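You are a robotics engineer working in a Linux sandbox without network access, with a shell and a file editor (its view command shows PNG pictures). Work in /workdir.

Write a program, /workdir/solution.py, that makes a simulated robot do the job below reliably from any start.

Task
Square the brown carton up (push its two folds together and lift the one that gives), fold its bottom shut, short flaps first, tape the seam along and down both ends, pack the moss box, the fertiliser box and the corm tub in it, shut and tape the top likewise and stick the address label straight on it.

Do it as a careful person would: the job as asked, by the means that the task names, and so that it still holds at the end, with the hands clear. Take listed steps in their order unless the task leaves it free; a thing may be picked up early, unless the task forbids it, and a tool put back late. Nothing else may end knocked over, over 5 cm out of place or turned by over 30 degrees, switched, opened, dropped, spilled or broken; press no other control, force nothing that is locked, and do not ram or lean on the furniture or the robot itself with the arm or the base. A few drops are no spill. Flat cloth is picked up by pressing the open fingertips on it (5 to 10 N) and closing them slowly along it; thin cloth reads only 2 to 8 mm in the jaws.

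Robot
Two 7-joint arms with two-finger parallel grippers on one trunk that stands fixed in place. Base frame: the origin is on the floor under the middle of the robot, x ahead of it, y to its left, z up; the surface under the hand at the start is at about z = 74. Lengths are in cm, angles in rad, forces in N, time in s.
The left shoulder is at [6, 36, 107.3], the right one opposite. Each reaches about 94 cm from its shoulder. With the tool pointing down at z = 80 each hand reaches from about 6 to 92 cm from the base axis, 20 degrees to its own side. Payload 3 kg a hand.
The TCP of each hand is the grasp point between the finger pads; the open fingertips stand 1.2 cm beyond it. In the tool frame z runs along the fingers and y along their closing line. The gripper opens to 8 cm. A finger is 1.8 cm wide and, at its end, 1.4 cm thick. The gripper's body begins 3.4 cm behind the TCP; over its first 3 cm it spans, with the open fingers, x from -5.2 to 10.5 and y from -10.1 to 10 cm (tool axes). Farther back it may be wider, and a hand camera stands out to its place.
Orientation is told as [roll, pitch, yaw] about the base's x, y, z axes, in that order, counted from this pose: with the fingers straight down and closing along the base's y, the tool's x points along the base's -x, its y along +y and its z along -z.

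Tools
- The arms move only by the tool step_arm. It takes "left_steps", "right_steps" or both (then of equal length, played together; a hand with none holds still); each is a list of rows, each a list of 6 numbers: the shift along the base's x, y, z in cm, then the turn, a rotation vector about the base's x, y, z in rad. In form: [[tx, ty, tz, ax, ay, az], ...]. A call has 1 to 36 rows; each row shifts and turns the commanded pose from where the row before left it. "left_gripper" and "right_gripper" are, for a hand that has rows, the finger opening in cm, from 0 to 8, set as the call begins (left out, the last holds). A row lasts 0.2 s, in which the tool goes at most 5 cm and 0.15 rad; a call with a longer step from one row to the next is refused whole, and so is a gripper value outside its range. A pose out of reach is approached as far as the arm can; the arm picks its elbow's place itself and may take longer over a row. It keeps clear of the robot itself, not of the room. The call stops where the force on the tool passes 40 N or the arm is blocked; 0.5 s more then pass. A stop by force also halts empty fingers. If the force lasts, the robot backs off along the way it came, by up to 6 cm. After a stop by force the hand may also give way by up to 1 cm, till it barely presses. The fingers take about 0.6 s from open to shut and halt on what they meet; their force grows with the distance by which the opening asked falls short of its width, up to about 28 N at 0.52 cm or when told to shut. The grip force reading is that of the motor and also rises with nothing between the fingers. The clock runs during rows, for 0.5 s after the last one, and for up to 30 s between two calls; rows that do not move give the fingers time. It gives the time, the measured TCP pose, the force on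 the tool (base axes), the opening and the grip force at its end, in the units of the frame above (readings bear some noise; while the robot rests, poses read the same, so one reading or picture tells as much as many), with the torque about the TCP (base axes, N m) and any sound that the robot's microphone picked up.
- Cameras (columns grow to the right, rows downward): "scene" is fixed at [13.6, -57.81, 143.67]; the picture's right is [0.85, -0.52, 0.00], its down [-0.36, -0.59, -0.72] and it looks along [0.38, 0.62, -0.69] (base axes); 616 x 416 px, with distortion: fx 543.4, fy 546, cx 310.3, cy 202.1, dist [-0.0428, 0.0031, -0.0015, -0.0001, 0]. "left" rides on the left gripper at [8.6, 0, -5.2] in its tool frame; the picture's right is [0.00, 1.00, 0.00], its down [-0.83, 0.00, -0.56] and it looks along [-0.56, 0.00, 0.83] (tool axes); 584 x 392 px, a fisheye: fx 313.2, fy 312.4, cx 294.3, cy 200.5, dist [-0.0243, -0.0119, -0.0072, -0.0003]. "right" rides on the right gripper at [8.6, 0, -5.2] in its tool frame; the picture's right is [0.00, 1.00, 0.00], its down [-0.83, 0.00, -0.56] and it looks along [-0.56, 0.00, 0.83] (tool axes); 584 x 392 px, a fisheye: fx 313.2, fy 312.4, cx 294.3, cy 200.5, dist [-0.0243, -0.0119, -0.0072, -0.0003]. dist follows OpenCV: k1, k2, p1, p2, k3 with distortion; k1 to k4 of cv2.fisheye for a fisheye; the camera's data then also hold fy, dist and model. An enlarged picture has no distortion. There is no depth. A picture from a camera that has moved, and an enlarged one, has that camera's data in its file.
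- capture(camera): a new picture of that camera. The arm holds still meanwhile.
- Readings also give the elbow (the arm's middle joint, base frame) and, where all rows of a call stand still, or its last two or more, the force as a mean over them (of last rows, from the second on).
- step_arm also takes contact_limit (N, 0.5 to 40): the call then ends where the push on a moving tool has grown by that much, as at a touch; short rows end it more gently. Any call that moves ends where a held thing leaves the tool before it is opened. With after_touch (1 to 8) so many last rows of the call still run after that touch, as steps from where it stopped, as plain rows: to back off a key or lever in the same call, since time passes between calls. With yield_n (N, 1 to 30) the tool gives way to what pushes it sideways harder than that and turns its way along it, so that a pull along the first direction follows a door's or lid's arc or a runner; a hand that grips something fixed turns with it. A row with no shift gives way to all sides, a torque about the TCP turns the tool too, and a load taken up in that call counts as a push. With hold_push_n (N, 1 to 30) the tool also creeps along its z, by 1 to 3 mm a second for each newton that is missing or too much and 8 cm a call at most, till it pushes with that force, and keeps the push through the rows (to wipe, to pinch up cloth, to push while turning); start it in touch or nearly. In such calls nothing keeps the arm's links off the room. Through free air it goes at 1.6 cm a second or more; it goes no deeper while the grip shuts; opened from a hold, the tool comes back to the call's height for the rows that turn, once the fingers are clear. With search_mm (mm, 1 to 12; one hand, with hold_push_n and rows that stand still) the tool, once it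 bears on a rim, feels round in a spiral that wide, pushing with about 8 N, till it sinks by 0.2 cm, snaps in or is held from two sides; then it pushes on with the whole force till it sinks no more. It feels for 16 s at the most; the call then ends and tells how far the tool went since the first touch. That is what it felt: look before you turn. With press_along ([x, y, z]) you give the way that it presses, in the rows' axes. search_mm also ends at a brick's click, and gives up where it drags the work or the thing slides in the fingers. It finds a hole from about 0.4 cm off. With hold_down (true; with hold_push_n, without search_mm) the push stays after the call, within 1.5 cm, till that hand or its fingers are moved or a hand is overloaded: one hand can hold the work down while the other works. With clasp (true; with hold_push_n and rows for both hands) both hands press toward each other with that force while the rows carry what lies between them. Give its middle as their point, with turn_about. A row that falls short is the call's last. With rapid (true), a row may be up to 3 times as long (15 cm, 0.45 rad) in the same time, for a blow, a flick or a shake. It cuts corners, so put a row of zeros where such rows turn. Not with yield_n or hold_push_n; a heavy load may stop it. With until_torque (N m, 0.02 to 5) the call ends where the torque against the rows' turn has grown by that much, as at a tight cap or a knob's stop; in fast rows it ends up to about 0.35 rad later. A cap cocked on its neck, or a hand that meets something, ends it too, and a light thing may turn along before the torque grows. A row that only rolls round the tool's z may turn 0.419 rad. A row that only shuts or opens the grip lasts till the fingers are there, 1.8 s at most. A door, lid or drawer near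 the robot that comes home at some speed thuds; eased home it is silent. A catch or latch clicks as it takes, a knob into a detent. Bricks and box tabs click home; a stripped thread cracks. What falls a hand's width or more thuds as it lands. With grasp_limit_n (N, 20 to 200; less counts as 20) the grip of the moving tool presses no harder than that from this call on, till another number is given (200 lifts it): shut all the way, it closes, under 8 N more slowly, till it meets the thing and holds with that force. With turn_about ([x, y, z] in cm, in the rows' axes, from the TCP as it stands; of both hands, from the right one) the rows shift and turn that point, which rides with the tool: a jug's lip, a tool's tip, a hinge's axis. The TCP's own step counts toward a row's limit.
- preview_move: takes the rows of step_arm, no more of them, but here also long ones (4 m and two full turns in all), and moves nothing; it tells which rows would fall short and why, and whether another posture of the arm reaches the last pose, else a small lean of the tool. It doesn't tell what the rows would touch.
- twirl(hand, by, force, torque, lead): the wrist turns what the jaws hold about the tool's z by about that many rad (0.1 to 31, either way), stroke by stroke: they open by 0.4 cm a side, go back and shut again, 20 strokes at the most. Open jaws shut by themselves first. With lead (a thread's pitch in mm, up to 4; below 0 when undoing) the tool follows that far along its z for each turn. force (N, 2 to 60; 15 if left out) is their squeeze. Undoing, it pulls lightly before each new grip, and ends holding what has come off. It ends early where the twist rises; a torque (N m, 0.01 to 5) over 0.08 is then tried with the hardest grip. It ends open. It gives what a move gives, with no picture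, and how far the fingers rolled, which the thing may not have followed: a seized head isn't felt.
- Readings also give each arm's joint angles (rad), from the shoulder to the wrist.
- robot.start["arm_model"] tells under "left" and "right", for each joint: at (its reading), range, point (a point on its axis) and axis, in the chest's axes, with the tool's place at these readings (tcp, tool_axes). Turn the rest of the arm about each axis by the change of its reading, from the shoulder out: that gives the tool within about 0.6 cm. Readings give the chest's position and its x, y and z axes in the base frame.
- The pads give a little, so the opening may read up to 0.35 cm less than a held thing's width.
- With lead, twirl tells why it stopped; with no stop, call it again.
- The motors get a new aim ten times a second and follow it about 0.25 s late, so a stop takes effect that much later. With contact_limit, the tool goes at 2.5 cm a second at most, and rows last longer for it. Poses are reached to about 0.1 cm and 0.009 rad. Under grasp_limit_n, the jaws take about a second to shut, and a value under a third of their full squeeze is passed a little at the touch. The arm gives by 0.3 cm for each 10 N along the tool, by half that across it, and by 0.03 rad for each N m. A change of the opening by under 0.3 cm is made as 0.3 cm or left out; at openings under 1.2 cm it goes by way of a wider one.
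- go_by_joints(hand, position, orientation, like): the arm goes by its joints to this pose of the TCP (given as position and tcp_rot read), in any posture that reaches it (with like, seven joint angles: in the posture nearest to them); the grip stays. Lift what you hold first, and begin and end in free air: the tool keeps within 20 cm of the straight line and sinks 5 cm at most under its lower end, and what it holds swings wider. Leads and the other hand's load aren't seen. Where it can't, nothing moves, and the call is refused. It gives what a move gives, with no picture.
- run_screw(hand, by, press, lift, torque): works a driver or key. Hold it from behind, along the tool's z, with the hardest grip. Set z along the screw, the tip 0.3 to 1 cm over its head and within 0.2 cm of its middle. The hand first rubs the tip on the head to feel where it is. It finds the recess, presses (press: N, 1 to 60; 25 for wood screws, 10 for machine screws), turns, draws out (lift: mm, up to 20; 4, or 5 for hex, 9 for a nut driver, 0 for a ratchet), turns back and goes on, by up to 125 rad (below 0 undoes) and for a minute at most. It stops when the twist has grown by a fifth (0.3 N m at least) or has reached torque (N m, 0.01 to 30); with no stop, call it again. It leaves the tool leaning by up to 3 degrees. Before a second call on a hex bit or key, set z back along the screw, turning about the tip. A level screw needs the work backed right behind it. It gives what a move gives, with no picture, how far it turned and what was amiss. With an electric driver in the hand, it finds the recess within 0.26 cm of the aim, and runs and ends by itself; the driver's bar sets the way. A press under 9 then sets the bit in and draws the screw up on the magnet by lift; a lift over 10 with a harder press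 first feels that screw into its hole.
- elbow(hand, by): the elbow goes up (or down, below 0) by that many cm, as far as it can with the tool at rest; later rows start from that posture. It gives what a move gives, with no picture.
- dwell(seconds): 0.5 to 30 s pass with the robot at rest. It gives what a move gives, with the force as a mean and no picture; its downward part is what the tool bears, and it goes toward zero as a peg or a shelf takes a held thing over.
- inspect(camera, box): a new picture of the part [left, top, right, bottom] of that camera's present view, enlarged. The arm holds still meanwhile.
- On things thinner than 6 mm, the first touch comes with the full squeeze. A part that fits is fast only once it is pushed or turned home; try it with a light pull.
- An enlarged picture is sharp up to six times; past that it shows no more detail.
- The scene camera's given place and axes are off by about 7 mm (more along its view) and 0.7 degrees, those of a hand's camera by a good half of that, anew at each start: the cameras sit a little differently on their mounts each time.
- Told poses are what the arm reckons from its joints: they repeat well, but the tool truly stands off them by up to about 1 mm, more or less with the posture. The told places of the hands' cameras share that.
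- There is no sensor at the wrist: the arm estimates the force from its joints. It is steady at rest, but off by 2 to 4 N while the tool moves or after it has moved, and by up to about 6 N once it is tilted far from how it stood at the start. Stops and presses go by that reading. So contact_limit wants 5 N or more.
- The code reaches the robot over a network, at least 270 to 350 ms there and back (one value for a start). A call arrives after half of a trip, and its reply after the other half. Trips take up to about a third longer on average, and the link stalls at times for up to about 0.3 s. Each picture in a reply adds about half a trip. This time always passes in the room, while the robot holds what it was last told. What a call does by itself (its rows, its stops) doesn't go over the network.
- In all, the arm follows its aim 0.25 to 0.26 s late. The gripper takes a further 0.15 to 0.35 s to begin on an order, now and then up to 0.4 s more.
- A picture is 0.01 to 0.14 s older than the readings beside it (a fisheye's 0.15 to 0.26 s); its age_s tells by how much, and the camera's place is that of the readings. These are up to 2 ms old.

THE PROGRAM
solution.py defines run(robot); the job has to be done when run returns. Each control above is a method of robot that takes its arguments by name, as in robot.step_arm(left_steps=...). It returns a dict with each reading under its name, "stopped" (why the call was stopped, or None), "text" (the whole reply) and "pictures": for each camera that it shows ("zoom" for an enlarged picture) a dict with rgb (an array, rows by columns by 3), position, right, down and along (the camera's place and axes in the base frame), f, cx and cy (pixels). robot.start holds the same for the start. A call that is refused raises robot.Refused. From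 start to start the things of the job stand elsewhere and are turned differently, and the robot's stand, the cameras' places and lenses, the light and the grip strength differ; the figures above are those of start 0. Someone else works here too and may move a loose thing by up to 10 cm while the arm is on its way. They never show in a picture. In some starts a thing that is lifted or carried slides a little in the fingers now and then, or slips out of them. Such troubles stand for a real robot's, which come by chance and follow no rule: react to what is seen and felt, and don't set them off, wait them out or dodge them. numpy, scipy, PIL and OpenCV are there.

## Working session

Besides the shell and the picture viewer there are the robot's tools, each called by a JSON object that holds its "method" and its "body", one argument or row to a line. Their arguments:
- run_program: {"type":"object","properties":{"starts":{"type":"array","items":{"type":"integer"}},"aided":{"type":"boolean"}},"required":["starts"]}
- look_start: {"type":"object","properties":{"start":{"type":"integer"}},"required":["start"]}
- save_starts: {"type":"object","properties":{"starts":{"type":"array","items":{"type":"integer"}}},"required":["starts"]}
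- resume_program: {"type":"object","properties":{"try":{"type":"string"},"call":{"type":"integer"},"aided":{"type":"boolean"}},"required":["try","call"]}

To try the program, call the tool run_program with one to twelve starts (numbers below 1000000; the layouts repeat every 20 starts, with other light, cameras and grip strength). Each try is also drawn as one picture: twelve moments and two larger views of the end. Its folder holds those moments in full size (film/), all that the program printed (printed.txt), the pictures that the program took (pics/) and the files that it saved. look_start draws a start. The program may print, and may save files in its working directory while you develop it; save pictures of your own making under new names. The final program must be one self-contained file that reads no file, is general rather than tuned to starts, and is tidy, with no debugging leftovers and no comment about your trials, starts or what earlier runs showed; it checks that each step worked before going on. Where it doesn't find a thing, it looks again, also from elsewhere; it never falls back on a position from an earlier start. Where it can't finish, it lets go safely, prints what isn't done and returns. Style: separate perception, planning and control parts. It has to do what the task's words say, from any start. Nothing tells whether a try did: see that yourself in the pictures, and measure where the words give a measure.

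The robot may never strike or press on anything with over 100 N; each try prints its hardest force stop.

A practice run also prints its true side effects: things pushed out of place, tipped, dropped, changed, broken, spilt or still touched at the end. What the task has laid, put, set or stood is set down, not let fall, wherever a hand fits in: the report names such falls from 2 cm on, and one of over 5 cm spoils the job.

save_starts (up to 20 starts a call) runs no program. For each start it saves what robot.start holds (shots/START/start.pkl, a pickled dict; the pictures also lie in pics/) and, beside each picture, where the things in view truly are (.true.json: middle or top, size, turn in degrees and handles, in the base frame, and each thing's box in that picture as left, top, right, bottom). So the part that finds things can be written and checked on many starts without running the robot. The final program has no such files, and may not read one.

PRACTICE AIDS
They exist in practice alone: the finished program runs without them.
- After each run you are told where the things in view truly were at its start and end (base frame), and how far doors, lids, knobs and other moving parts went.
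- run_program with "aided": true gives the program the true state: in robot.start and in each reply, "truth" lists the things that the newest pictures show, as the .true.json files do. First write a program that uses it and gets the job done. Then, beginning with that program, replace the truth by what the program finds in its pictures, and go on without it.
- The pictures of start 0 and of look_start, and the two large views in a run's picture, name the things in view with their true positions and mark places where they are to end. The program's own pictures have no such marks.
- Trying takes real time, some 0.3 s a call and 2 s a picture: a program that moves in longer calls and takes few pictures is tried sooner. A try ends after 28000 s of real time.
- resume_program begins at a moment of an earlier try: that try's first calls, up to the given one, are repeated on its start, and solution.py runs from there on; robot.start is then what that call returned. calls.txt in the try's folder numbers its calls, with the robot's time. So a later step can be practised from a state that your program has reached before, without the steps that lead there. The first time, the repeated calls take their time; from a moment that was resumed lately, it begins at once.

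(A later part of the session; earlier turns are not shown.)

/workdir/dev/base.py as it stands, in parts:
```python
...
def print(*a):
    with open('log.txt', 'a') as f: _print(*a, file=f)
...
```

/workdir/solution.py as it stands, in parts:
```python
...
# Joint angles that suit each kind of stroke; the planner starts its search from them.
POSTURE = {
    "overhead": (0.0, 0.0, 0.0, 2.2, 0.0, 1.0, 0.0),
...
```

```bash
cd /workdir; cat src/40_hands.py; sed -n 1,330p src/44_job.py
```

```text
# ======================================================================================
# Control: the hands
# ======================================================================================

class Hands:
    """Moves the two arms and keeps their latest readings."""

    def __init__(self, robot):
        self.robot = robot
        self.reading = robot.start
        self.planner = Planner(robot.start)
        self.aim = {hand: self.pose(hand) for hand in HANDS}
        self.sounds = []

    def pose(self, hand):
        turn = Rotation.from_euler("xyz", self.reading[hand + "_tcp_rot"]).as_matrix()
        return vec(*self.reading[hand + "_position"]), turn @ TOOL_DOWN

    def joints(self, hand):
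        return vec(*self.reading[hand + "_joint angles"])

    def force(self, hand):
        return vec(*self.reading[hand + "_ft_force"])

    def opening(self, hand):
        return self.reading[hand + "_opening"]

    def balls(self, hand):
        return self.planner.balls(hand, self.joints(hand))

    def _note(self, reply):
        self.reading = reply
        for hand in HANDS:
            self.planner.opening[hand] = self.opening(hand)
        for line in reply["text"].splitlines():
            if line.startswith("heard:"):
                self.sounds += [word.strip() for word in line[len("heard:"):].split(",")]

    def wait(self, seconds):
        self._note(self.robot.dwell(seconds=seconds))

    def _rows(self, paths, step, turn):
        rows = {hand: [] for hand in paths}
        paths = {hand: [self.aim[hand]] + path for hand, path in paths.items()}
        for i in range(max(map(len, paths.values())) - 1):
            legs = {}
            for hand, path in paths.items():
                a, b = path[min(i, len(path) - 1)], path[min(i + 1, len(path) - 1)]
                legs[hand] = np.r_[b[0] - a[0], turn_between(a[1], b[1])]
            size = max(max(np.linalg.norm(leg[:3]) / step, np.linalg.norm(leg[3:]) / turn) for leg in legs.values())
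            count = max(1, math.ceil(size - 1e-6))
            for hand, leg in legs.items():
                rows[hand] += [(leg / count).tolist()] * count
        return rows

    def move(self, paths, step=4.0, turn=0.13, grip=None, **options):
        """Plays {hand: poses} together; step (cm) and turn (rad) are the most for one row.

        With a contact_limit it tells whether the hand touched something.
        """
        rows = self._rows(paths, step, turn)
        if grip is not None:
            options.update({hand + "_gripper": grip for hand in paths})
        for first in range(0, len(next(iter(rows.values()))), 36):
            steps = {hand + "_steps": rows[hand][first:first + 36] for hand in rows}
            self._note(self.robot.step_arm(**steps, **options))
            if self.reading["stopped"]:
                self.aim.update({hand: self.pose(hand) for hand in paths})
                if "contact_limit" in options:
                    return True
                raise Trouble("a move was stopped: " + self.reading["stopped"])
        for hand, path in paths.items():
            self.aim[hand], (position, axes) = path[-1], self.pose(hand)
            give = 1.2 + np.linalg.norm(self.force(hand)) / 15
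            twist = np.linalg.norm(turn_between(axes, path[-1][1]))
            if np.linalg.norm(position - path[-1][0]) > give or twist > 0.1:
                self.aim[hand] = self.pose(hand)
                raise Trouble("the %s hand fell short of its aim" % hand)
        return False

    def go(self, hand, *poses, **options):
        return self.move({hand: list(poses)}, **options)

    def both(self, *pairs, **options):
        """Plays (left pose, right pose) pairs."""
        return self.move({hand: [pair[k] for pair in pairs] for k, hand in enumerate(HANDS)}, **options)

    def grip(self, hand, opening, **options):
        self.go(hand, *[self.aim[hand]] * 6, grip=opening, **options)

    def travel(self, hand, poses, posture):
        """Goes round all obstacles to the first pose, in a posture that suits the poses after it too."""
        start = self.joints(hand)
        for q in self.planner.way(hand, start, poses, [vec(*posture), start], self.balls(other(hand))):
            self._swing(hand, q)
        if np.linalg.norm(self.aim[hand][0] - poses[0][0]) > 0.8:
            self.go(hand, poses[0])

    def park(self, hand, y):
        """Takes the hand up and to its own side of y; the right shoulder also turns out of the left wrist's way."""
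        if hand == "left":
            pose, posture = (vec(38, y + 33, 112), TOOL_DOWN), POSTURE["overhead"]
        else:
            pose, posture = self.planner.arms[hand].pose(POSTURE["parked right"]), POSTURE["parked right"]
        if np.linalg.norm(self.aim[hand][0] - pose[0]) > 3:
            self.travel(hand, [pose], posture)

    def withdraw(self, hand):
        """Gently takes the hand off whatever it touches and lifts it, as far as that goes."""
        for back, up in ((2.5, 1), (3, 6), (0, 10)):
            self.aim[hand] = self.pose(hand)
            if self.aim[hand][0][2] < 104:
                with suppress(Trouble):
                    self.go(hand, shifted(backed(self.aim[hand], back), up * Z), step=0.5, contact_limit=20)

    def _swing(self, hand, q):
        arm = self.planner.arms[hand]
        position, axes = arm.pose(q)
        angles = Rotation.from_matrix(axes @ TOOL_DOWN.T).as_euler("xyz")
        try:
            self._note(self.robot.go_by_joints(hand=hand, position=position.tolist(),
                                               orientation=angles.tolist(), like=q.tolist()))
        except self.robot.Refused:
            start = self.joints(hand)
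            count = int(np.abs(q - start).max() / 0.12) + 2
            self.go(hand, *[arm.pose(between) for between in np.linspace(start, q, count)[1:]])
            return
        self.aim[hand] = self.pose(hand)
        if self.reading["stopped"]:
            raise Trouble("a move was stopped: " + self.reading["stopped"])

    def shoot(self, hand):
        """A picture from the hand's camera, with what is needed to place it."""
        picture = self.robot.capture(camera=hand)["pictures"][hand]
        return Shot(hand, picture, self.pose(hand), self.opening(hand), self.balls(other(hand)))


class Eyes:
    """Takes the hand cameras to viewpoints and turns their pictures into views."""

    def __init__(self, hands):
        self.hands = hands
        self.mounts, self.tables = {}, {}

    def _shots(self, hand, viewpoints):
        shots = []
        for pose in viewpoints:
            try:
                self.hands.travel(hand, [pose], POSTURE["overhead"])
            except NoWay:
                continue
            shots.append(self.hands.shoot(hand))
        return shots

    def _view(self, shot):
        return View(shot, self.mounts[shot.hand], self.tables[shot.hand])

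    def survey(self, offset):
        """Views of the whole bench, which also tell how the cameras sit and how they show the table."""
        viewpoints = {hand: [shifted(pose, offset) for pose in survey_viewpoints(hand)] for hand in HANDS}
        self.hands.travel("right", viewpoints["right"][-1:], POSTURE["overhead"])
        shots = {"left": self._shots("left", viewpoints["left"]), "right": self._shots("right", viewpoints["right"][::-1])}
        if min(map(len, shots.values())) < 3:
            raise Trouble("the bench could not be looked over")
        self.mounts = find_mounts(shots["left"] + shots["right"])
        self.tables = {hand: table_tints(shots[hand]) for hand in HANDS}
        return [self._view(shot) for hand in HANDS for shot in shots[hand]]

    def look(self, hand, *viewpoints):
        """Views from those of the viewpoints that can be reached; without any, from where the hand is."""
        shots = self._shots(hand, viewpoints) if viewpoints else [self.hands.shoot(hand)]
        return [self._view(shot) for shot in shots]
# ======================================================================================
# Control: the job
# ======================================================================================

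UNKNOWN_BENCH = [upright_box(60, -10, 0, 80, 200, 17), upright_box(98, -10, 0, 50, 200, 27)]


class Job:
    """The steps of the job. Each looks before it acts, checks its result and raises Trouble if that is wrong."""

    def __init__(self, robot):
        self.hands = Hands(robot)
        self.planner = self.hands.planner
        self.eyes = Eyes(self.hands)
        self.world = None
        self.places, self.heights = {}, {}
        self.surveys = 0
        self.views = []
        self.states = []
        self.held = self.lost = self.gun_home = None
        self.gun_longer = 0.0

    def note(self, **changes):
        self.world = replace(self.world, **changes)
        self.planner.boxes = self.world.boxes()

    def travel(self, hand, posture, *poses):
        self.hands.travel(hand, list(poses), POSTURE[posture])

    def travel_both(self, postures, *pairs):
        for k, hand in enumerate(HANDS):
            self.travel(hand, postures[k], *[pair[k] for pair in pairs])

    def park(self, *hands):
        for hand in hands:
            self.hands.park(hand, self.world.carton.y)

    # ---------------------------------------------------------------------------- looking

    def survey(self):
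        self.planner.boxes = UNKNOWN_BENCH
        offset = 4 * self.surveys * heading(140 * self.surveys)
        self.surveys += 1
        self.world = find_world(self.eyes.survey(offset))
        self.note()

    def views_round(self, target, facing, azimuths, elevation=58, distance=38):
        """Views of the target by both hands, from so many degrees to either side of the way it is faced."""
        views = []
        self.park("right")
        for hand, sign in (("left", -1), ("right", 1)):
            views += self.eyes.look(hand, *[viewpoint(target, facing + sign * azimuth, elevation, distance)
                                            for azimuth in azimuths])
            self.park(hand)
        for view in views:
            view.hide([box.widened().corners() for box in self.world.gun.boxes()])
        return views

    def look_at_flat(self):
        flat = self.world.carton
        for azimuths, distance in (((35,), 42), ((10, 70), 48)):
            views = self.views_round(flat.at(0, 0, TABLE), 0, azimuths, 62, distance)
            seen = fit_outline(views, "card", [flat], 28) or find_flat_carton(views)
            if seen:
                self.note(carton=seen)
                return seen
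        raise Trouble("the flat carton was not found")

    def look_at_carton(self, *guesses):
        """Finds the carton in one of the guessed states; till then the hands keep clear of the first."""
        self.note(carton=guesses[0])
        for azimuths, distance in (((95, 35), 38), ((70, 10), 45)):
            self.views = self.views_round(guesses[0].middle, guesses[0].yaw + 90, azimuths, distance=distance)
            seen = find_carton(self.views, guesses)
            if seen:
                self.note(carton=seen)
                return seen
        raise Trouble("the carton was not found as it should be")

    # ---------------------------------------------------------------------------- the goods

    def views_of(self, article, *viewpoints):
        views = self.eyes.look("left", *viewpoints)
        for view in views:
            view.hide(self.world.screens(article.top))
        return views

    def look_for_article(self, last):
        """Looks where the article was, then ever farther round that place; more views then tell how it rests."""
        for offset, azimuth in ((0 * X, -20), (0 * X, -90), (-8 * X + 8 * Y, 20), (8 * X - 8 * Y, -40), (-10 * X - 10 * Y, 0)):
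            views = self.views_of(last, viewpoint(last.at(0, 0, TABLE) + offset, azimuth, 62, 40))
            seen = views and find_article(views, last.name, True, near=last.values(), within=25.0, bench=self.world.bench)
            if seen:
                views += self.views_of(last, *[viewpoint(seen.at(0, 0, TABLE), side, 55, 32) for side in (50, -80)])
                seen = find_article(views, last.name, True, near=seen.values(), within=5.0) or seen
                self.note(goods=self.world.having(seen).goods)
                return
        raise Trouble("the %s was not found" % last.name)

    def reach_for(self, grips):
        """Brings the left hand to 9 cm short of the first of the grips that it can reach."""
        for grip in grips[:12]:
            with suppress(NoWay):
                self.travel("left", "overhead", backed(grip.pose, 9), grip.pose)
                return grip
        raise Trouble("no grip can be reached")

    def close_in(self, name, pitches):
        """Lowers the open jaws round an article, by another grip if the hand lands on something."""
        hands, failed, hidden = self.hands, [], False
        for _ in range(8):
            article = self.world.goods[name]
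            ranked = rank_grips(article, self.world.lacking(article).boxes(), pitches)
            grip = self.reach_for([grip for _, grip in ranked if not any(map(grip.resembles, failed))])
            seen = fit_outline(self.views_of(article), GOODS[name][0], [article], 9, PRINTED) or hidden and article
            if not seen:
                self.look_for_article(article)
                hidden = self.world.goods[name].near(article, 1.0, 360)
                continue
            self.note(goods=self.world.having(seen).goods)
            if seen.near(article, 1.0, 8):
                turn = yawed(seen.yaw - article.yaw)
                grip.pose = seen.at(0, 0, 0) + turn @ (grip.pose[0] - article.at(0, 0, 0)), turn @ grip.pose[1]
                hands.go("left", backed(grip.pose, 4), step=2, grip=grip.opening)
                if not hands.go("left", grip.pose, step=0.5, contact_limit=9):
                    return seen, grip
                hands.go("left", backed(grip.pose, 9), step=1.5)
                failed.append(grip)
        raise Trouble("the jaws could not be set round the %s" % name)

    def take(self, name, pitches=PITCHES):
        """Picks an article up with the left hand; gives it and the grip."""
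        hands = self.hands
        self.park("right")
        article, grip = self.close_in(name, pitches)
        hands.grip("left", 0, grasp_limit_n=20)
        if abs(hands.opening("left") - grip.width) > 0.6:
            hands.grip("left", grip.opening)
            self.lost = article
            raise Trouble("the %s is not in the jaws" % name)
        self.note(goods=self.world.lacking(article).goods)
        self.held, self.planner.load["left"] = (article, grip), grip.load(article)
        hands.go("left", backed(grip.pose, 2), step=0.7)
        hands.go("left", backed(grip.pose, 9), step=2.5)
        return article, grip

    def let_go_of(self, grip):
        if self.hands.opening("left") < grip.width - 0.6:
            raise Trouble("the load has left the jaws")
        self.hands.grip("left", min(8.0, grip.width + 1.2))
        self.held, self.planner.load["left"] = None, NO_LOAD

    def set_down(self, article, grip):
        """Puts the held article on the table as given."""
        ranked = rank_grips(article, self.world.boxes(), (grip.pitch,))
        pose = self.reach_for([option for _, option in ranked if option.width == grip.width]).pose
        self.hands.go("left", backed(pose, 1.5), step=2)
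        self.hands.go("left", backed(pose, 0.05), step=0.3, contact_limit=8)
        self.let_go_of(grip)
        self.note(goods=self.world.having(article).goods)
        self.hands.go("left", backed(pose, 9), step=2)

    # ---------------------------------------------------------------------------- squaring

    def lay_out(self):
        """Chooses the places to work in and clears them."""
        self.planner.boxes = self.world.fixed_boxes()
        for stage in (BOTTOM, TURNING, TOP):
            self.places[stage] = choose_work_place(self.planner, self.world, stage)
        track = choose_squaring_track(self.planner, self.world)
        self.places[SQUARING] = FlatCarton(*track[-1])
        self.note()
        occupied = np.vstack([*at_places(DRAG_BALLS, track)] + [stage.occupied(place) for stage, place in self.places.items()])
        for spot in clearing_moves(self.planner, self.world, occupied, replace(self.places[TOP], flaps=(SPREAD, SHUT))):
            self.set_down(spot, self.take(spot.name)[1])

    def place_flat(self):
        goal = self.places[SQUARING]
        for _ in range(3):
            flat = self.look_at_flat()
            if flat.near(goal, 1.5, 5):
                return flat
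            self.slide([FlatCarton(*place) for place in drag_track(self.world, goal.values())[0]])
        raise Trouble("the flat carton could not be slid into place")

    def still_there(self, flat):
        seen = fit_outline(self.eyes.look("left") + self.eyes.look("right"), "card", [flat], 28, whole=0.1)
        return seen is not None and seen.near(flat, 1.0, 4)

    def slide(self, track):
        hands = self.hands
        self.travel_both(("slide left", "slide right"), drag_pair(track[0], 9), drag_pair(track[0], 0), drag_pair(track[-1], 0))
        if not self.still_there(track[0]):
            return
        hands.both(drag_pair(track[0], 1.5), step=2, grip=5)
        hands.both(drag_pair(track[0], 0.6), step=0.3)
        unloaded = [hands.force(hand)[2] for hand in HANDS]
        hands.both(drag_pair(track[0], -0.15), step=0.15)
        lifts = [np.clip((hands.force(hand)[2] - zero - 10) / 33, -0.3, 0.3) for hand, zero in zip(HANDS, unloaded)]
        pressed = [[shifted(pose, lift * Z) for pose, lift in zip(drag_pair(flat, -0.15), lifts)] for flat in track]
        hands.both(pressed[0], pressed[0], step=0.15)
        hands.both(*pressed[1:], step=1.0, turn=0.05)
        hands.both(drag_pair(track[-1], 9), step=2)
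        self.note(carton=track[-1])

    def square(self):
        if isinstance(self.world.carton, FlatCarton):
            for _ in range(3):
                flat = self.place_flat()
                self.travel_both(("flat left", "flat right"), fold_pair(flat, 1, 9), fold_pair(flat, 1, 0.25),
                                 opening_pairs(flat, 33)[-1])
                if self.still_there(flat):
                    break
            self.states = [squared(flat), flat]
            self.open_out(flat)
        if abs(self.world.carton.skew) > 15:
            raise Trouble("the carton has sprung back")

    def open_out(self, flat):
        """Pushes the folds together, lifts the right one and swings the walls past square, since they spring back."""
        hands = self.hands
        hands.both(fold_pair(flat, 1, 2), step=2, grip=3)
        hands.both(fold_pair(flat, 1, 0.25), fold_pair(flat, 0.2, 0.25), step=0.3)
        if not hands.go("right", fold_lift(flat, 30, 0.9), step=0.15, contact_limit=6):
            raise Trouble("the folds were not where they were seen")
        span = 30 + (hands.aim["right"][0] - fold_lift(flat, 30, 0.9)[0]) @ flat.along
        pairs = opening_pairs(flat, span)
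        hands.both(pairs[0], step=0.2)
        hands.both(pairs[1], step=0.3)
        if (hands.force("right") - hands.force("left")) @ flat.along < 12:
            raise Trouble("the fingers slid off the fold")
        for pair in pairs[2:]:
            hands.both(pair, step=0.5, turn=0.06)
        self.note(carton=squared(flat))
        hands.go("right", wall_arc(flat, span, 79, 0.6), step=0.2)
        hands.go("left", *[shifted(pairs[-1][0], up * Z - back * flat.along) for back, up in ((1, 1), (5, 20), (14, 25))], step=2)
        hands.go("right", *[wall_arc(flat, span, *at) for at in ((90, 0.55), (100, 0.55), (110, 0.3), (120, 0), (128, -0.1))], step=1)
        hands.go("right", wall_arc(flat, span, 138, -0.15), step=0.15, contact_limit=8)
        hands.go("right", *[wall_arc(flat, span, angle, -0.15) for angle in (130, 120, 110, 100, 90)], step=1)
        hands.go("right", *[shifted(hands.aim["right"], out * flat.along + up * Z) for out, up in ((1, 1), (3, 14))], step=1.5)
        self.look_at_carton(squared(flat))

    # ---------------------------------------------------------------------------- turning

    def stand(self, goal):
        """Takes the lying carton by a flap and stands it up at the goal."""
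        hands, lying = self.hands, self.world.carton
        if lying.stance != "lying":
            return
        self.states = [goal, replace(goal, x=lying.x, y=lying.y), lying]
        aim = replace(goal, yaw=goal.yaw - lying.skew)
        grip, way = stand_pose(lying, aim, 0), [stand_pose(lying, aim, k / 9, min(3, k)) for k in range(1, 10)]
        self.travel("left", "stand up", shifted(backed(grip, 6), 8 * Z), grip, *way[2::3])
        hands.go("left", backed(grip, 6), backed(grip, 3), step=2, grip=3)
        if hands.go("left", grip, step=0.5, contact_limit=9):
            raise Trouble("the fingers met the flap's edge")
        hands.grip("left", 0, grasp_limit_n=200)
        hands.go("left", *way, step=1.5, turn=0.08)
        hands.go("left", stand_pose(aim, aim, 1, 0.6), step=1)
        hands.go("left", stand_pose(aim, aim, 1, 0.05), step=0.2)
        hands.grip("left", 3)
        hands.go("left", backed(hands.aim["left"], 4), step=1.5)
        with suppress(Trouble):
            hands.go("left", backed(hands.aim["left"], 6), step=2)
        if self.look_at_carton(*self.states).stance == "lying":
            raise Trouble("the carton does not stand")

    def carton_in_place(self):
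        """The standing carton, after both hands have taken it back to its place if it had strayed too far."""
        hands, carton = self.hands, self.world.carton
        if carton.stance == "lying":
            raise Trouble("the carton has fallen over")
        stage = TOP if carton.stance == "upright" else BOTTOM
        goal = self.places[stage]
        goal = replace(carton, x=goal.x, y=goal.y, yaw=goal.yaw)
        if carton.near(goal, 0.8, 3) or not worth_moving(self.planner, self.world, stage, goal):
            return carton
        self.states = [goal, carton]
        self.travel_both(("end left", "end right"), carry_pair(carton, 13.5, 9), carry_pair(carton, 10), carry_pair(goal, 10))
        hands.both(carry_pair(carton, 12.5), step=2, grip=5)
        hands.both(carry_pair(carton, 11), step=1)
        hands.both(carry_pair(carton, 9.85), carry_pair(carton, 9.85, 1.2), step=0.2)
        hands.both(*[carry_pair(blend(carton, goal, k / 4), 9.85, 1.2) for k in range(1, 5)], step=0.7, turn=0.05)
        hands.both(carry_pair(goal, 9.85), carry_pair(goal, 11), step=0.2)
        hands.both(carry_pair(goal, 12.5), carry_pair(goal, 13.5, 9), step=2)
        return self.look_at_carton(*self.states)

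    def stand_on_flaps(self):
        self.stand(self.places[BOTTOM])

    def lay_down(self):
        """Clasps the carton by its short walls and tips it away from the robot."""
        if self.world.carton.stance == "lying":
            return
        hands, standing, lying = self.hands, self.carton_in_place(), self.places[TURNING]
        self.states = [standing, lying, replace(lying, x=standing.x, y=standing.y)]

        def pair(part, half_width, lift=0.0):
            return clasp_pair(standing, lying, part, half_width, lift)

        self.travel_both(("clasp left", "clasp right"), pair(0, 13, 12), pair(0, 10), pair(0.5, 10), pair(1, 10))
        hands.both(pair(0, 12, 3), step=3, grip=5)
        hands.both(pair(0, 12), step=1)
        hands.both(pair(0, 11), step=1)
        hands.both(pair(0, 9.95), step=0.2)
        hands.both(pair(0, 9.95, 1.5), step=0.5)
        hands.both(*[pair(k / 9, 9.95, 1.5) for k in range(1, 10)], step=1.5, turn=0.1)
        hands.both(pair(1, 9.95, 0.3), pair(1, 10.8, 0.3), step=0.3)
        hands.both(pair(1, 12, 0.3), pair(1, 12, 5), step=1)
        hands.both(pair(1, 14, 18), step=3)
        self.look_at_carton(lying)

    def stand_upright(self):
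        self.stand(replace(self.places[TOP], flaps=(OPEN, SHUT)))

    # ---------------------------------------------------------------------------- packing

    def spread_flaps(self):
        """Bends the long flaps outwards, so that the hand can reach down into the carton."""
        hands, carton = self.hands, self.carton_in_place()
        self.travel_both(("spread left", "far side"), *[spread_pair(carton, *at) for at in ((22, 10), (22,), (-100,))])
        hands.both(spread_pair(carton, 22, 4), step=2, grip=5)
        hands.both(spread_pair(carton, 22), step=1)
        hands.both(*[spread_pair(carton, angle) for angle in range(0, -101, -20)], step=0.5)
        hands.wait(5)
        hands.both(*[spread_pair(carton, *at) for at in ((-70,), (-40,), (-30, 3))], step=1)
        hands.both(spread_pair(carton, -30, 12), step=3)
        spread = carton.with_flaps(*carton.flaps[0][:2], *SPREAD[2:])
        if max(self.look_at_carton(spread, carton).flaps[0][2:]) > -35:
            raise Trouble("the long flaps do not stay spread")
```

```bash
cd /workdir; sed -n 331,740p src/44_job.py
```

```text
    def is_packed(self, name):
        """Whether the article's colour shows inside the carton, from over its own half or the other one."""
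        carton, along = self.world.carton, PACKING[name]
        inside = patch(carton.at(0, 0, max(pile_top(self.heights, along) - 1, 78)), 9 * carton.along, 5.5 * carton.side)
        for half, posture in sorted(((3, "pack, camera left"), (-3, "pack, camera right")), key=lambda way: -way[0] * along):
            self.travel("left", posture, pack_pose(carton, half, 100))
            if coloured_share(self.eyes.look("left"), GOODS[name][0], inside) > 0.03:
                return True
        return False

    def pack(self, name):
        if name not in self.world.goods:
            return
        hands, carton, along = self.hands, self.carton_in_place(), PACKING[name]
        article, grip = self.take(name)
        if grip.pitch:
            self.set_down(open_spot(self.planner, self.world, article, grip.pitch), grip)
            article, grip = self.take(name, pitches=(0,))
        self.heights[name] = article.size[2]
        inward, low = -np.sign(along), max(79.9, pile_top(self.heights, along) + TIP - GRIP_DEPTH + 0.1)
        self.travel("left", "pack, camera left" if along > 0 else "pack, camera right",
                    pack_pose(carton, along + inward, 100), pack_pose(carton, along, low))
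        hands.go("left", pack_pose(carton, along + inward, 92), step=3)
        hands.go("left", pack_pose(carton, along + inward, low + 5), pack_pose(carton, along, low + 2.5), step=1)
        hands.go("left", pack_pose(carton, along, low), step=0.3, contact_limit=25)
        self.let_go_of(grip)
        hands.go("left", pack_pose(carton, along + inward / 2, 86), step=1)
        hands.go("left", pack_pose(carton, along + inward, 100), step=3)
        if not self.is_packed(name):
            self.lost = replace(article, x=carton.x, y=carton.y)
            raise Trouble("the %s is not seen in the carton" % name)

    # ---------------------------------------------------------------------------- closing

    def fold_short_flaps(self):
        """Bends both short flaps well past flat, as far as the load allows, since they spring back."""
        hands, carton = self.hands, self.carton_in_place()
        packed = carton.stance == "upright"
        radius, limits, rest = (3.3, short_flap_limits(self.heights), 60) if packed else (2.3, (150, 150), 80)

        def pair(angle):
            return short_flap_pair(carton, angle, radius, np.interp(angle, [0, 60, 150], [60, 50, 44]), limits)

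        start = min(-25, *[angle - 20 for angle in carton.flaps[0][:2]])
        self.travel_both(("end left", "end right"), [shifted(backed(pose, 4), 8 * Z) for pose in pair(start)], pair(start), pair(120))
        hands.both(pair(start), step=2, grip=4)
        hands.both(*[pair(angle) for angle in (0, 20, 40, 60, 90, limits[1] - 25)], step=0.5)
        hands.both(pair(limits[0]), step=0.15)
        hands.wait(7)
        hands.both(pair(100), pair(rest - 5), [shifted(backed(pose, 4), 2 * Z) for pose in pair(rest - 5)], step=0.6)
        hands.both([shifted(backed(pose, 10), 10 * Z) for pose in pair(rest - 5)], step=3)
        folded = carton.with_flaps(rest, rest, *carton.flaps[0][2:])
        if min(self.look_at_carton(folded, carton).flaps[0][:2]) < 40:
            raise Trouble("the short flaps have sprung back")

    def hold_short_flaps(self):
        """The right hand keeps the short flaps flat. The empty carton tips easily, so it is held between their tips."""
        hands, carton = self.hands, self.world.carton
        if carton.stance == "upright":
            hands.go("right", short_flap_holder(carton, 5.5), step=2, grip=8)
            hands.go("right", short_flap_holder(carton, -0.3), step=0.4)
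        else:
            hands.go("right", short_flap_holder(carton, 3), step=2, grip=2.8)
            hands.go("right", short_flap_holder(carton, -0.2), step=0.6)
            hands.grip("right", 4.6)
            hands.go("right", short_flap_holder(carton, -1.4), step=0.3)

    def fold_long_flaps(self):
        """Folds both long flaps over the short ones and creases them, so that they stay half shut."""
        if min(self.world.carton.flaps[0][2:]) > 36:
            return
        hands, carton = self.hands, self.carton_in_place()
        self.states = [carton, carton.with_flaps(90, 90, CREASED[2], carton.flaps[0][3]), carton.with_flaps(*CREASED)]
        near, far = [min(angle, 0) for angle in carton.flaps[0][2:]]
        start = near_flap_pose(carton, near - 16)
        near_way = [near_flap_pose(carton, angle) for angle in (near / 2, 0, 20, 45, 70, 94)]
        far_way = [far_flap_pose(carton, angle) for angle in (far, far * 2 / 3, far / 3, 0, 20, 45, 70, 97)]
        self.travel("left", "near side", shifted(backed(start, 4), 3 * Z), *near_way[1::2])
        self.travel("right", "far side", short_flap_holder(carton, 12), short_flap_holder(carton, 0), far_way[0])
        self.hold_short_flaps()
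        hands.go("left", start, step=1.5, grip=5)
        hands.go("left", *near_way, step=0.5)
        hands.go("left", shifted(near_way[-1], -0.65 * Z), step=0.2)
        if carton.stance == "on flaps":
            hands.grip("right", 3)
        hands.go("right", short_flap_holder(carton, 3, 3.3), short_flap_holder(carton, 9, 4), step=1)
        outside = shifted(far_way[0], 2 * carton.side)
        hands.go("right", shifted(outside, 7 * Z), step=2, grip=5)
        hands.go("right", outside, step=1)
        hands.go("right", *far_way, step=0.5)
        hands.wait(6)
        hands.both(*[(near_flap_pose(carton, angle), far_flap_pose(carton, angle)) for angle in (70, 45, 20)], step=0.7)
        hands.both((shifted(near_flap_pose(carton, -10), 7 * Z), shifted(far_flap_pose(carton, 0), 12 * Z)), step=1.5)
        if min(self.look_at_carton(carton.with_flaps(*CREASED), carton).flaps[0][2:]) < 36:
            raise Trouble("the long flaps have sprung back")

    # ---------------------------------------------------------------------------- taping

    def hold_shut(self, carton):
        """The left hand presses both long flaps down at once."""
        hands = self.hands
        self.travel("left", "hold shut", seam_holder(carton, 9), seam_holder(carton, 0))
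        hands.go("left", seam_holder(carton, 5), step=1.5, grip=8)
        hands.go("left", seam_holder(carton, 0.6), step=0.3)
        hands.go("left", seam_holder(carton, -0.9), step=0.2)
        self.note(carton=carton.with_flaps(*SHUT))

    def drag_gun(self, gun, goal):
        """Presses on the lying gun's hub and slides it to the goal."""
        hands, turn = self.hands, np.clip(wrap(goal.yaw - gun.yaw), -60, 60)
        goal = replace(goal, yaw=gun.yaw + turn)
        self.travel("right", "overhead", gun_drag(gun, 8, 0), gun_drag(gun, 0, 0), gun_drag(goal, 0, turn))
        hands.go("right", gun_drag(gun, 1, 0), step=2, grip=4)
        hands.go("right", gun_drag(gun, -0.5, 0), step=0.1, contact_limit=7)
        depth = hands.aim["right"][0][2] - gun_drag(gun, 0, 0)[0][2] - 0.35
        hands.go("right", *[gun_drag(blend(gun, goal, k / 6), depth, turn * k / 6) for k in range(7)], step=0.7, turn=0.05)
        hands.go("right", gun_drag(goal, 8, turn), step=2)
        self.note(gun=goal)

    def hover_over_gun(self):
        """Brings the right hand over the gun, which is first slid back if it has fallen where it cannot be gripped."""
        home = self.gun_home or self.world.gun
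        for turn, distance in ((30, 30), (-10, 38), (30, 30), (60, 44), (30, 30)):
            views = self.eyes.look("right", viewpoint(self.world.gun.at(-3, 0, 77), self.world.gun.yaw + turn, 65, distance))
            gun = views and find_gun(views, self.world.gun)
            if not gun:
                continue
            self.note(gun=gun)
            try:
                self.travel("right", "overhead", gun_grip(gun, 9), gun_grip(gun))
                if hand_gap(gun_grip(gun), replace(self.world, gun=None).boxes()) < 0:
                    raise NoWay("there is no room to grip the tape gun")
            except NoWay:
                self.drag_gun(gun, home)
                continue
            seen = fit_outline(self.eyes.look("right"), "green", [gun], 20, whole=0.2)
            if seen and seen.near(gun, 0.8, 4):
                return gun
        raise Trouble("the tape gun was not found")

    def take_gun(self):
        hands, gun = self.hands, self.hover_over_gun()
        hands.go("right", gun_grip(gun, 3), step=2, grip=4.5)
        if hands.go("right", gun_grip(gun), step=0.4, contact_limit=9):
            raise Trouble("the fingers landed on the tape gun")
        hands.grip("right", 0)
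        if abs(hands.opening("right") - GUN_WIDTH) > 0.25:
            raise Trouble("the tape gun is not in the jaws")
        self.gun_home = self.gun_home or gun
        self.note(gun=None)
        self.planner.load["right"] = GUN_BALLS
        hands.go("right", gun_grip(gun, 3), step=0.5)
        hands.go("right", gun_grip(gun, 9), step=2)

    def put_gun_back(self):
        hands, gun = self.hands, self.gun_home
        self.travel("right", "overhead", gun_grip(gun, 9), gun_grip(gun))
        if not hands.go("right", gun_grip(gun, 1), step=0.5, contact_limit=12):
            hands.go("right", gun_grip(gun, -0.05), step=0.2, contact_limit=12)
        hands.grip("right", 4.5)
        self.planner.load["right"] = NO_LOAD
        self.note(gun=gun)
        hands.go("right", gun_grip(gun, 9), step=2)

    def roll(self, carton, stations, **options):
        """Moves the gun through the stations. The tape's pull may prise the jaws open a little, but no more."""
        self.hands.go("right", *tape_poses(carton, stations, self.gun_longer), **options)
        if not -0.3 < self.hands.opening("right") - GUN_WIDTH < 0.38:
            raise Trouble("the tape gun has slipped in the jaws")

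    def draw_tape(self, carton, stations, **options):
        self.roll(carton, stations, **options)
        if "snap" in self.hands.sounds:
            raise Trouble("the tape has parted too early")

    def anchor_tape(self, carton):
        """Rolls the gun up the left wall, pressing harder each time, till the tape is heard to come off the roll."""
        for deeper, lean in ((0, 10), (0.4, 10), (0.4, 15), (0.9, 6)):
            stations = [(along + deeper, height, lean) for along, height, _ in TAPE_UP]
            self.roll(carton, TAPE_START[2:], step=1)
            self.hands.sounds.clear()
            self.roll(carton, stations, step=0.3)
            if "rip" in self.hands.sounds:
                return
            self.roll(carton, [(TAPE_START[2][0], *stations[-1][1:])], step=1)
        self.roll(carton, TAPE_START[::-1], step=2)
        raise Trouble("the tape does not stick to the carton")

    def round_corner(self, carton):
        """Rolls the gun onto the top. If the roller catches on the corner, the jaws give and the gun is raised."""
        self.draw_tape(carton, TAPE_CORNER, step=0.3)
        for _ in range(3):
            if self.hands.opening("right") > GUN_WIDTH + 0.1:
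                self.gun_longer += 0.25
                self.roll(carton, TAPE_CORNER[-1:], step=0.15)

    def start_tape(self, carton):
        """Sticks the tape to the left wall and draws it onto the top, where the roller's push is set by feel."""
        self.gun_longer = 0.0
        self.travel("right", "tape", *tape_poses(carton, TAPE_START + TAPE_ALONG[:1]))
        self.roll(carton, TAPE_START[1:2], step=2)
        unloaded = self.hands.force("right")[2]
        self.anchor_tape(carton)
        self.round_corner(carton)
        for _ in range(4):
            excess = self.hands.force("right")[2] - unloaded - 11
            if abs(excess) < 3.5:
                break
            self.gun_longer += excess / 25
            self.roll(carton, TAPE_CORNER[-1:], step=0.15)
        self.draw_tape(carton, TAPE_ALONG[:1], step=0.3)

    def finish_tape(self, carton):
        """Rolls the gun down the right wall, pressing harder each time, till tape is heard to come off the roll."""
        for deeper in (0, 0.45, 0.9):
            self.roll(carton, TAPE_DOWN[:1], step=0.6)
            self.hands.sounds.clear()
            self.roll(carton, [(along - deeper, *rest) for along, *rest in TAPE_DOWN[1:]], step=0.3)
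            if "rip" in self.hands.sounds:
                return

    def end_tape(self, carton):
        """The left hand moves behind the gun, which rolls on along the seam and down the right wall and cuts."""
        hands = self.hands
        hands.go("left", seam_holder(carton, 2), step=0.6)
        hands.go("left", *holder_change(carton), step=2)
        self.draw_tape(carton, TAPE_ALONG[1:], step=0.6)
        hands.go("left", end_holder(carton, 2), step=1.5)
        hands.go("left", end_holder(carton, -0.8), step=0.3)
        self.draw_tape(carton, TAPE_OVER, step=0.3, turn=0.04)
        self.finish_tape(carton)
        hands.sounds.clear()
        for station in TAPE_CUT:
            self.roll(carton, [station], step=0.5, turn=0.04)
            if "snap" in hands.sounds:
                break
        self.roll(carton, TAPE_AWAY, step=0.6)
        hands.go("left", end_holder(carton, 2), end_holder(carton, 10, -6), step=1.5)
        if "snap" not in hands.sounds:
            print("The tape was not heard to be cut.")

    def tape(self):
        carton = self.world.carton
        if carton.flaps[0] == SHUT and not untaped_parts(carton, self.views):
            return
        carton = self.carton_in_place()
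        self.states = [carton]
        self.take_gun()
        self.travel("right", "overhead", gun_waiting(self.gun_home))
        self.hold_shut(carton)
        self.start_tape(carton)
        self.states = [carton.with_flaps(*CREASED), carton.with_flaps(*SHUT)]
        self.end_tape(carton)
        self.park("left")
        self.put_gun_back()
        carton = self.look_at_carton(*self.states[::-1])
        bare = untaped_parts(carton, self.views) if min(carton.flaps[0]) > 80 else ["the seam"]
        if bare:
            raise Trouble("there is no tape on " + " and ".join(bare))

    # ---------------------------------------------------------------------------- the label

    def take_label(self):
        """The lower finger lifts the label's end before the jaws shut, so that it cannot jam between them."""
        hands, label = self.hands, self.world.feeder.label()
        views = self.eyes.look("left", viewpoint(label.at(0, 0, label.z), label.yaw, 48, 22))
        label = find_label(views, label)
        if label is None:
            raise Trouble("the label was not found")
        grip = label_grip(label)
        self.travel("left", "take label", shifted(grip, 3 * Z - 6 * label.along), grip)
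        hands.go("left", shifted(grip, -1.3 * Z - 3 * label.along), step=1, grip=3)
        hands.go("left", shifted(grip, -1.3 * Z), grip, step=0.4)
        hands.grip("left", 0, grasp_limit_n=200)
        for _ in range(2):
            if hands.opening("left") > 0.3:
                hands.grip("left", 2.5)
                hands.grip("left", 0)
        hands.go("left", shifted(grip, 1.5 * (Z - label.along)), step=0.3)
        hands.go("left", *[shifted(grip, up * Z - back * label.along) for back, up in ((4, 5), (8, 12))], step=0.8)
        self.planner.load["left"] = LABEL_BALLS

    def stick_label(self):
        if self.planner.load["left"] is not LABEL_BALLS:
            self.carton_in_place()
            self.take_label()
        hands, spot = self.hands, label_spot(self.world.carton)
        self.travel("left", "lay label", label_lay(spot, 10), label_lay(spot))
        self.travel("right", "press label", label_press(spot, 9, 9), label_press(spot, 2.9, 0))
        hands.go("left", label_lay(spot, 3), step=1.5)
        hands.go("left", label_lay(spot, 0.1), step=0.25)
        hands.go("right", label_press(spot, 2.9, 2), step=1, grip=2.5)
        hands.go("right", label_press(spot, 2.9, -0.5), step=0.25)
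        hands.grip("left", 1.5)
        self.planner.load["left"] = NO_LOAD
        hands.go("left", backed(label_lay(spot, 0.1), 3), step=0.3)
        hands.go("left", backed(label_lay(spot, 0.1), 18), step=2)
        hands.go("right", label_press(spot, 2.9, 2), step=0.7)
        for along in (0.0, -2.9):
            hands.go("right", label_press(spot, along, 1.5, 12), step=1.5)
            hands.go("right", label_press(spot, along, -0.45, 12), step=0.25)
            hands.go("right", label_press(spot, along, 1.5, 12), step=0.7)
        hands.go("right", label_press(spot, 6, 14, 12), step=2)
        carton = self.look_at_carton(self.world.carton)
        label = find_label(self.views, label_spot(carton))
        if label is None:
            raise Trouble("the label is not seen on the carton")
        if abs(wrap(label.yaw - carton.yaw, 180)) > 8:
            print("The label is not straight.")

    # ---------------------------------------------------------------------------- after trouble

    def free_right_hand(self):
        if self.world and self.world.gun is None:
            if self.hands.opening("right") > GUN_WIDTH - 0.6:
                self.put_gun_back()
            else:
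                x, y, _ = self.hands.aim["right"][0]
                self.planner.load["right"] = NO_LOAD
                self.note(gun=replace(self.gun_home, x=x, y=y))

    def free_left_hand(self):
        if self.held:
            article, grip = self.held
            if self.hands.opening("left") > grip.width - 0.6:
                self.set_down(article, grip)
            else:
                x, y, _ = self.hands.aim["left"][0]
                self.lost, self.held, self.planner.load["left"] = replace(article, x=x, y=y), None, NO_LOAD
                self.hands.grip("left", 8)

    def get_clear(self):
        """Takes the hands off the work and puts down what they hold, as far as that goes."""
        for hand, free in (("right", self.free_right_hand), ("left", self.free_left_hand)):
            self.hands.aim[hand] = self.hands.pose(hand)
            with suppress(Trouble):
                if self.planner.load[hand] is NO_LOAD and self.hands.opening(hand) < 2.4:
                    self.hands.grip(hand, 3)
            self.hands.withdraw(hand)
            with suppress(Trouble):
                free()

    def take_stock(self):
        """Finds the carton in one of the states that the step may have left it in, and whatever was dropped."""
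        self.free_right_hand()
        self.free_left_hand()
        if self.states and isinstance(self.states[0], Carton):
            self.look_at_carton(*self.states)
        if self.lost:
            packing = isinstance(self.world.carton, Carton)
            if not (packing and self.is_packed(self.lost.name)):
                self.look_for_article(self.lost)
            self.lost = None

    def attempt(self, name, step, tries=6):
        """Runs the step till it has worked; tells whether it has."""
        self.states = [self.world.carton] if self.world else []
        for count in range(tries):
            try:
                if count:
                    self.take_stock()
                step()
                return True
            except Trouble as trouble:
                print("Trouble while trying to %s: %s." % (name, trouble))
                self.get_clear()
        return False

    def leave(self):
        """Ends with open hands that are clear of everything."""
        for hand in HANDS if self.world else ():
            with suppress(Trouble):
                self.park(hand)
                if self.planner.load[hand] is NO_LOAD:
                    self.hands.grip(hand, 8)

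    def steps(self):
        return [("look the bench over", self.survey),
                ("make room", self.lay_out),
                ("square the carton", self.square),
                ("stand it bottom up", self.stand_on_flaps),
                ("fold the bottom's short flaps", self.fold_short_flaps),
                ("fold the bottom's long flaps", self.fold_long_flaps),
                ("tape the bottom", self.tape),
                ("lay the carton down", self.lay_down),
                ("stand it upright", self.stand_upright),
                ("spread the top's long flaps", self.spread_flaps),
                *[("pack the " + name, partial(self.pack, name)) for name in GOODS],
                ("fold the top's short flaps", self.fold_short_flaps),
                ("fold the top's long flaps", self.fold_long_flaps),
                ("tape the top", self.tape),
                ("stick the label on", self.stick_label)]


def run(robot):
    job = Job(robot)
    steps = job.steps()
    while steps and job.attempt(*steps[0]):
        steps.pop(0)
    job.leave()
    print("Not done: %s." % "; ".join(name for name, _ in steps) if steps else "The job is done.")
```

```bash
cd /workdir; cat > /tmp/unused.py <<'E'
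import ast,re,collections
s=open('/workdir/solution.py').read(); t=ast.parse(s)
words=collections.Counter(re.findall(r'[A-Za-z_]\w*',s))
for n in ast.walk(t):
    names=[]
    if isinstance(n,(ast.FunctionDef,ast.ClassDef)): names=[n.name]
    if isinstance(n,ast.Name) and isinstance(n.ctx,ast.Store): names=[n.id]
    if isinstance(n,ast.Attribute) and isinstance(n.ctx,ast.Store): names=[n.attr]
    if isinstance(n,(ast.Import,ast.ImportFrom)): names=[(a.asname or a.name) for a in n.names]
    for x in names:
        if words[x]<2: print('once:',x,n.lineno)
for n in ast.walk(t):
    if isinstance(n,ast.FunctionDef):
        used={m.id for m in ast.walk(n) if isinstance(m,ast.Name) and isinstance(m.ctx,ast.Load)}
        for a in n.args.args:
            if a.arg not in used and a.arg!='self': print('arg unused',n.name,a.arg)
        for m in ast.walk(n):
            if isinstance(m,ast.Name) and isinstance(m.ctx,ast.Store) and m.id not in used and m.id!='_': print('local unused',n.name,m.id)
for k in re.findall(r'^    "([^"]+)":',s[s.index('POSTURE = '):s.index('POSTURE = ')+3000],re.M):
    if s.count('"%s"'%k)<2: print('posture',k)
print('long lines',sum(len(l)>120 for l in s.splitlines()), max(map(len,s.splitlines())))
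print([l.strip() for l in s.splitlines() if '#' in l and '====' not in l and '-----' not in l])
E
python3 /tmp/unused.py; cat src/30_arms.py | head -120
```

```text
once: run 2583
once: FINGER 1088
arg unused oddness values
long lines 26 134
['# Geometry', '# Perception: cameras and colours', "# How surely a pixel shows each material (1 yes, -1 no), from its tints relative to the table's.", '# Perception: the things', '# Colour and the ways of resting (the usual one first) of the goods, in the order of packing.', "PRINTED = 0.5  # the least share of a printed thing's outline that shows its colour", '# Planning: the arms', "FOREARM, WRIST, PALM, FLANGE, CAMERA = 9, 17, 24, 40, 43  # where these parts begin in an arm's list of balls", 'STRAIGHT_ELBOW = 0.55  # rad', '# Planning: the strokes of the job', '# Joint angles that suit each kind of stroke; the planner starts its search from them.', '# The gun is gripped next to its roll, with the hand tilted so that the handle rests against the camera.', "# The roller's way as (along, height over the top, the gun's lean): up the left wall, along the seam, down the right wall.", '# Past the right corner the roller only grazes the carton; pressed there, it would jam and prise the jaws open.', '# Where along the carton each of the goods goes; those at the same place are piled up.', '# Planning: where on the bench to work', '# Control: the hands', '# Control: the job']
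# ======================================================================================
# Planning: the arms
# ======================================================================================

PALM_BALLS = np.array(
    row_of_balls((0, -8.2, -5.6), (0, 8.2, -5.6), 2.1, 9)
    + row_of_balls((0, -7.1, -8), (0, 7.1, -8), 3.1, 7)
    + row_of_balls((0, 0, -21.7), (0, 0, -13.7), 4.8, 3)
    + [[9.3, 0, -6.3, 2.3], [5.5, 0, -7.5, 1.2], [-3.5, 0, -7.4, 2.6]])
NO_LOAD = np.zeros((0, 4))
FOREARM, WRIST, PALM, FLANGE, CAMERA = 9, 17, 24, 40, 43  # where these parts begin in an arm's list of balls
STRAIGHT_ELBOW = 0.55  # rad


def finger_balls(opening):
    return np.array([ball for side in (-1, 1) for ball in (
        [0, side * (opening / 2 + 0.7), 0.2, 1.1], [0, side * (opening / 2 + 2.0), -2.2, 1.5])])


def placed(balls, pose):
    return np.c_[pose[0] + balls[:, :3] @ pose[1].T, balls[:, 3]]


class Arm:
    """Kinematics and outline (as balls) of one arm, from the joint axes that the robot reports."""

    def __init__(self, model, chest, chest_axes):
        frame = np.array(chest_axes, float).T
        self.zero = np.array(model["at"])
        self.low, self.high = np.array(model["range"]).T
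        self.points = np.array(model["point"]) @ frame.T + chest
        self.axes = np.array([unit(frame @ axis) for axis in model["axis"]])
        self.tcp = frame @ np.array(model["tcp"]) + chest
        self.tool = squared_up(frame @ np.array(model["tool_axes"]).T)
        self.cross = np.array([[[0, -z, y], [z, 0, -x], [-y, x, 0]] for x, y, z in self.axes])
        self.cross2 = self.cross @ self.cross
        shoulder, elbow, wrist, pitch = self.points[0], self.points[3], self.points[4], self.axes[5]
        fore = self.axes[4] * np.sign(self.axes[4] @ (wrist - elbow))
        links = [
            (0, row_of_balls(shoulder - 7 * self.axes[1], shoulder + 7 * self.axes[1], 7.5, 2)),
            (1, row_of_balls(shoulder, self.points[2], 6, 5)[1:]),
            (2, row_of_balls(elbow - 5 * self.axes[3], elbow + 5 * self.axes[3], 6, 3)),
            (3, row_of_balls(wrist - 38.4 * fore, wrist - 22.4 * fore, 5.8, 4)),
            (4, row_of_balls(wrist - 20 * fore + 4 * pitch, wrist + 8.5 * pitch, 3.8, 6)),
            (4, row_of_balls(wrist, wrist + 6 * pitch, 5.3, 2)),
            (5, row_of_balls(wrist, self.tcp - 20.7 * self.tool[:, 2], 5.2, 3))]
        self.link_of_ball = np.array([link for link, balls in links for _ in balls])
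        self.link_balls = np.array([ball for _, balls in links for ball in balls])
        self.pedestal = np.array(row_of_balls(shoulder - 28 * Z, shoulder, 8, 5))

    def _links(self, q):
        change = np.asarray(q) - self.zero
        turns = np.eye(3) + np.sin(change)[:, None, None] * self.cross
        turns += (1 - np.cos(change))[:, None, None] * self.cross2
        rotations, shifts = np.zeros((7, 3, 3)), np.zeros((7, 3))
        r, t = np.eye(3), np.zeros(3)
        for i in range(7):
            pivot = r @ self.points[i] + t
            r = r @ turns[i]
            t = pivot - r @ self.points[i]
            rotations[i], shifts[i] = r, t
        return rotations, shifts

    def pose(self, q):
        r, t = self._links(q)
        return r[6] @ self.tcp + t[6], r[6] @ self.tool

    def balls(self, q, tool_balls):
        r, t = self._links(q)
        link = self.link_of_ball
        centres = np.einsum("nij,nj->ni", r[link], self.link_balls[:, :3]) + t[link]
        tool = placed(tool_balls, (r[6] @ self.tcp + t[6], r[6] @ self.tool))
        return np.vstack([np.c_[centres, self.link_balls[:, 3]], tool])

    def room(self, q):
        """How far the nearest joint is from its limit, in rad."""
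        return float(np.minimum(q - self.low, self.high - q).min())

    def solve(self, pose, q, steps=40):
        """Joint angles near q for the pose, kept off the joint limits; None if there are none."""
        q = np.array(q, float)
        middle, half = (self.low + self.high) / 2, (self.high - self.low) / 2
        for step in range(steps + 1):
            r, t = self._links(q)
            tcp = r[6] @ self.tcp + t[6]
            error = np.r_[(pose[0] - tcp) / 30, turn_between(r[6] @ self.tool, pose[1])]
            if step == steps or (step > 3 and np.linalg.norm(error) < 1e-3):
                break
            axes = np.einsum("nij,nj->ni", r, self.axes)
            levers = tcp - np.einsum("nij,nj->ni", r, self.points) - t
            jacobian = np.vstack([np.cross(axes, levers).T / 30, axes.T])
            used = (q - middle) / half
            weighted = jacobian / (1 + 20 * used ** 8)
            inverse = weighted.T @ np.linalg.inv(weighted @ jacobian.T + 1e-4 * np.eye(6))
            drift = -0.08 * used ** 5 * (step < steps - 6)
            change = inverse @ (error - jacobian @ drift) + drift
            q += change * min(1.0, 0.4 / (np.abs(change).max() + 1e-9))
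            q = np.clip(q, self.low + 0.05, self.high - 0.05)
        return q if np.linalg.norm(error) < 0.005 else None


class Planner:
    """Finds postures and collision-free joint paths among boxes and the other arm."""

    def __init__(self, start):
        self.arms = {hand: Arm(start["arm_model"][hand], vec(*start["chest position"]), start["chest axes"])
                     for hand in HANDS}
        self.pedestals = np.vstack([arm.pedestal for arm in self.arms.values()])
        self.boxes = []
        self.load = {hand: NO_LOAD for hand in HANDS}
        self.opening = {hand: 8.0 for hand in HANDS}
        self.random = np.random.default_rng(0)

    def tool_balls(self, hand):
        return np.vstack([PALM_BALLS, finger_balls(self.opening[hand]), self.load[hand]])

    def balls(self, hand, q):
        return self.arms[hand].balls(q, self.tool_balls(hand))

    def body_gap(self, balls, partner):
```

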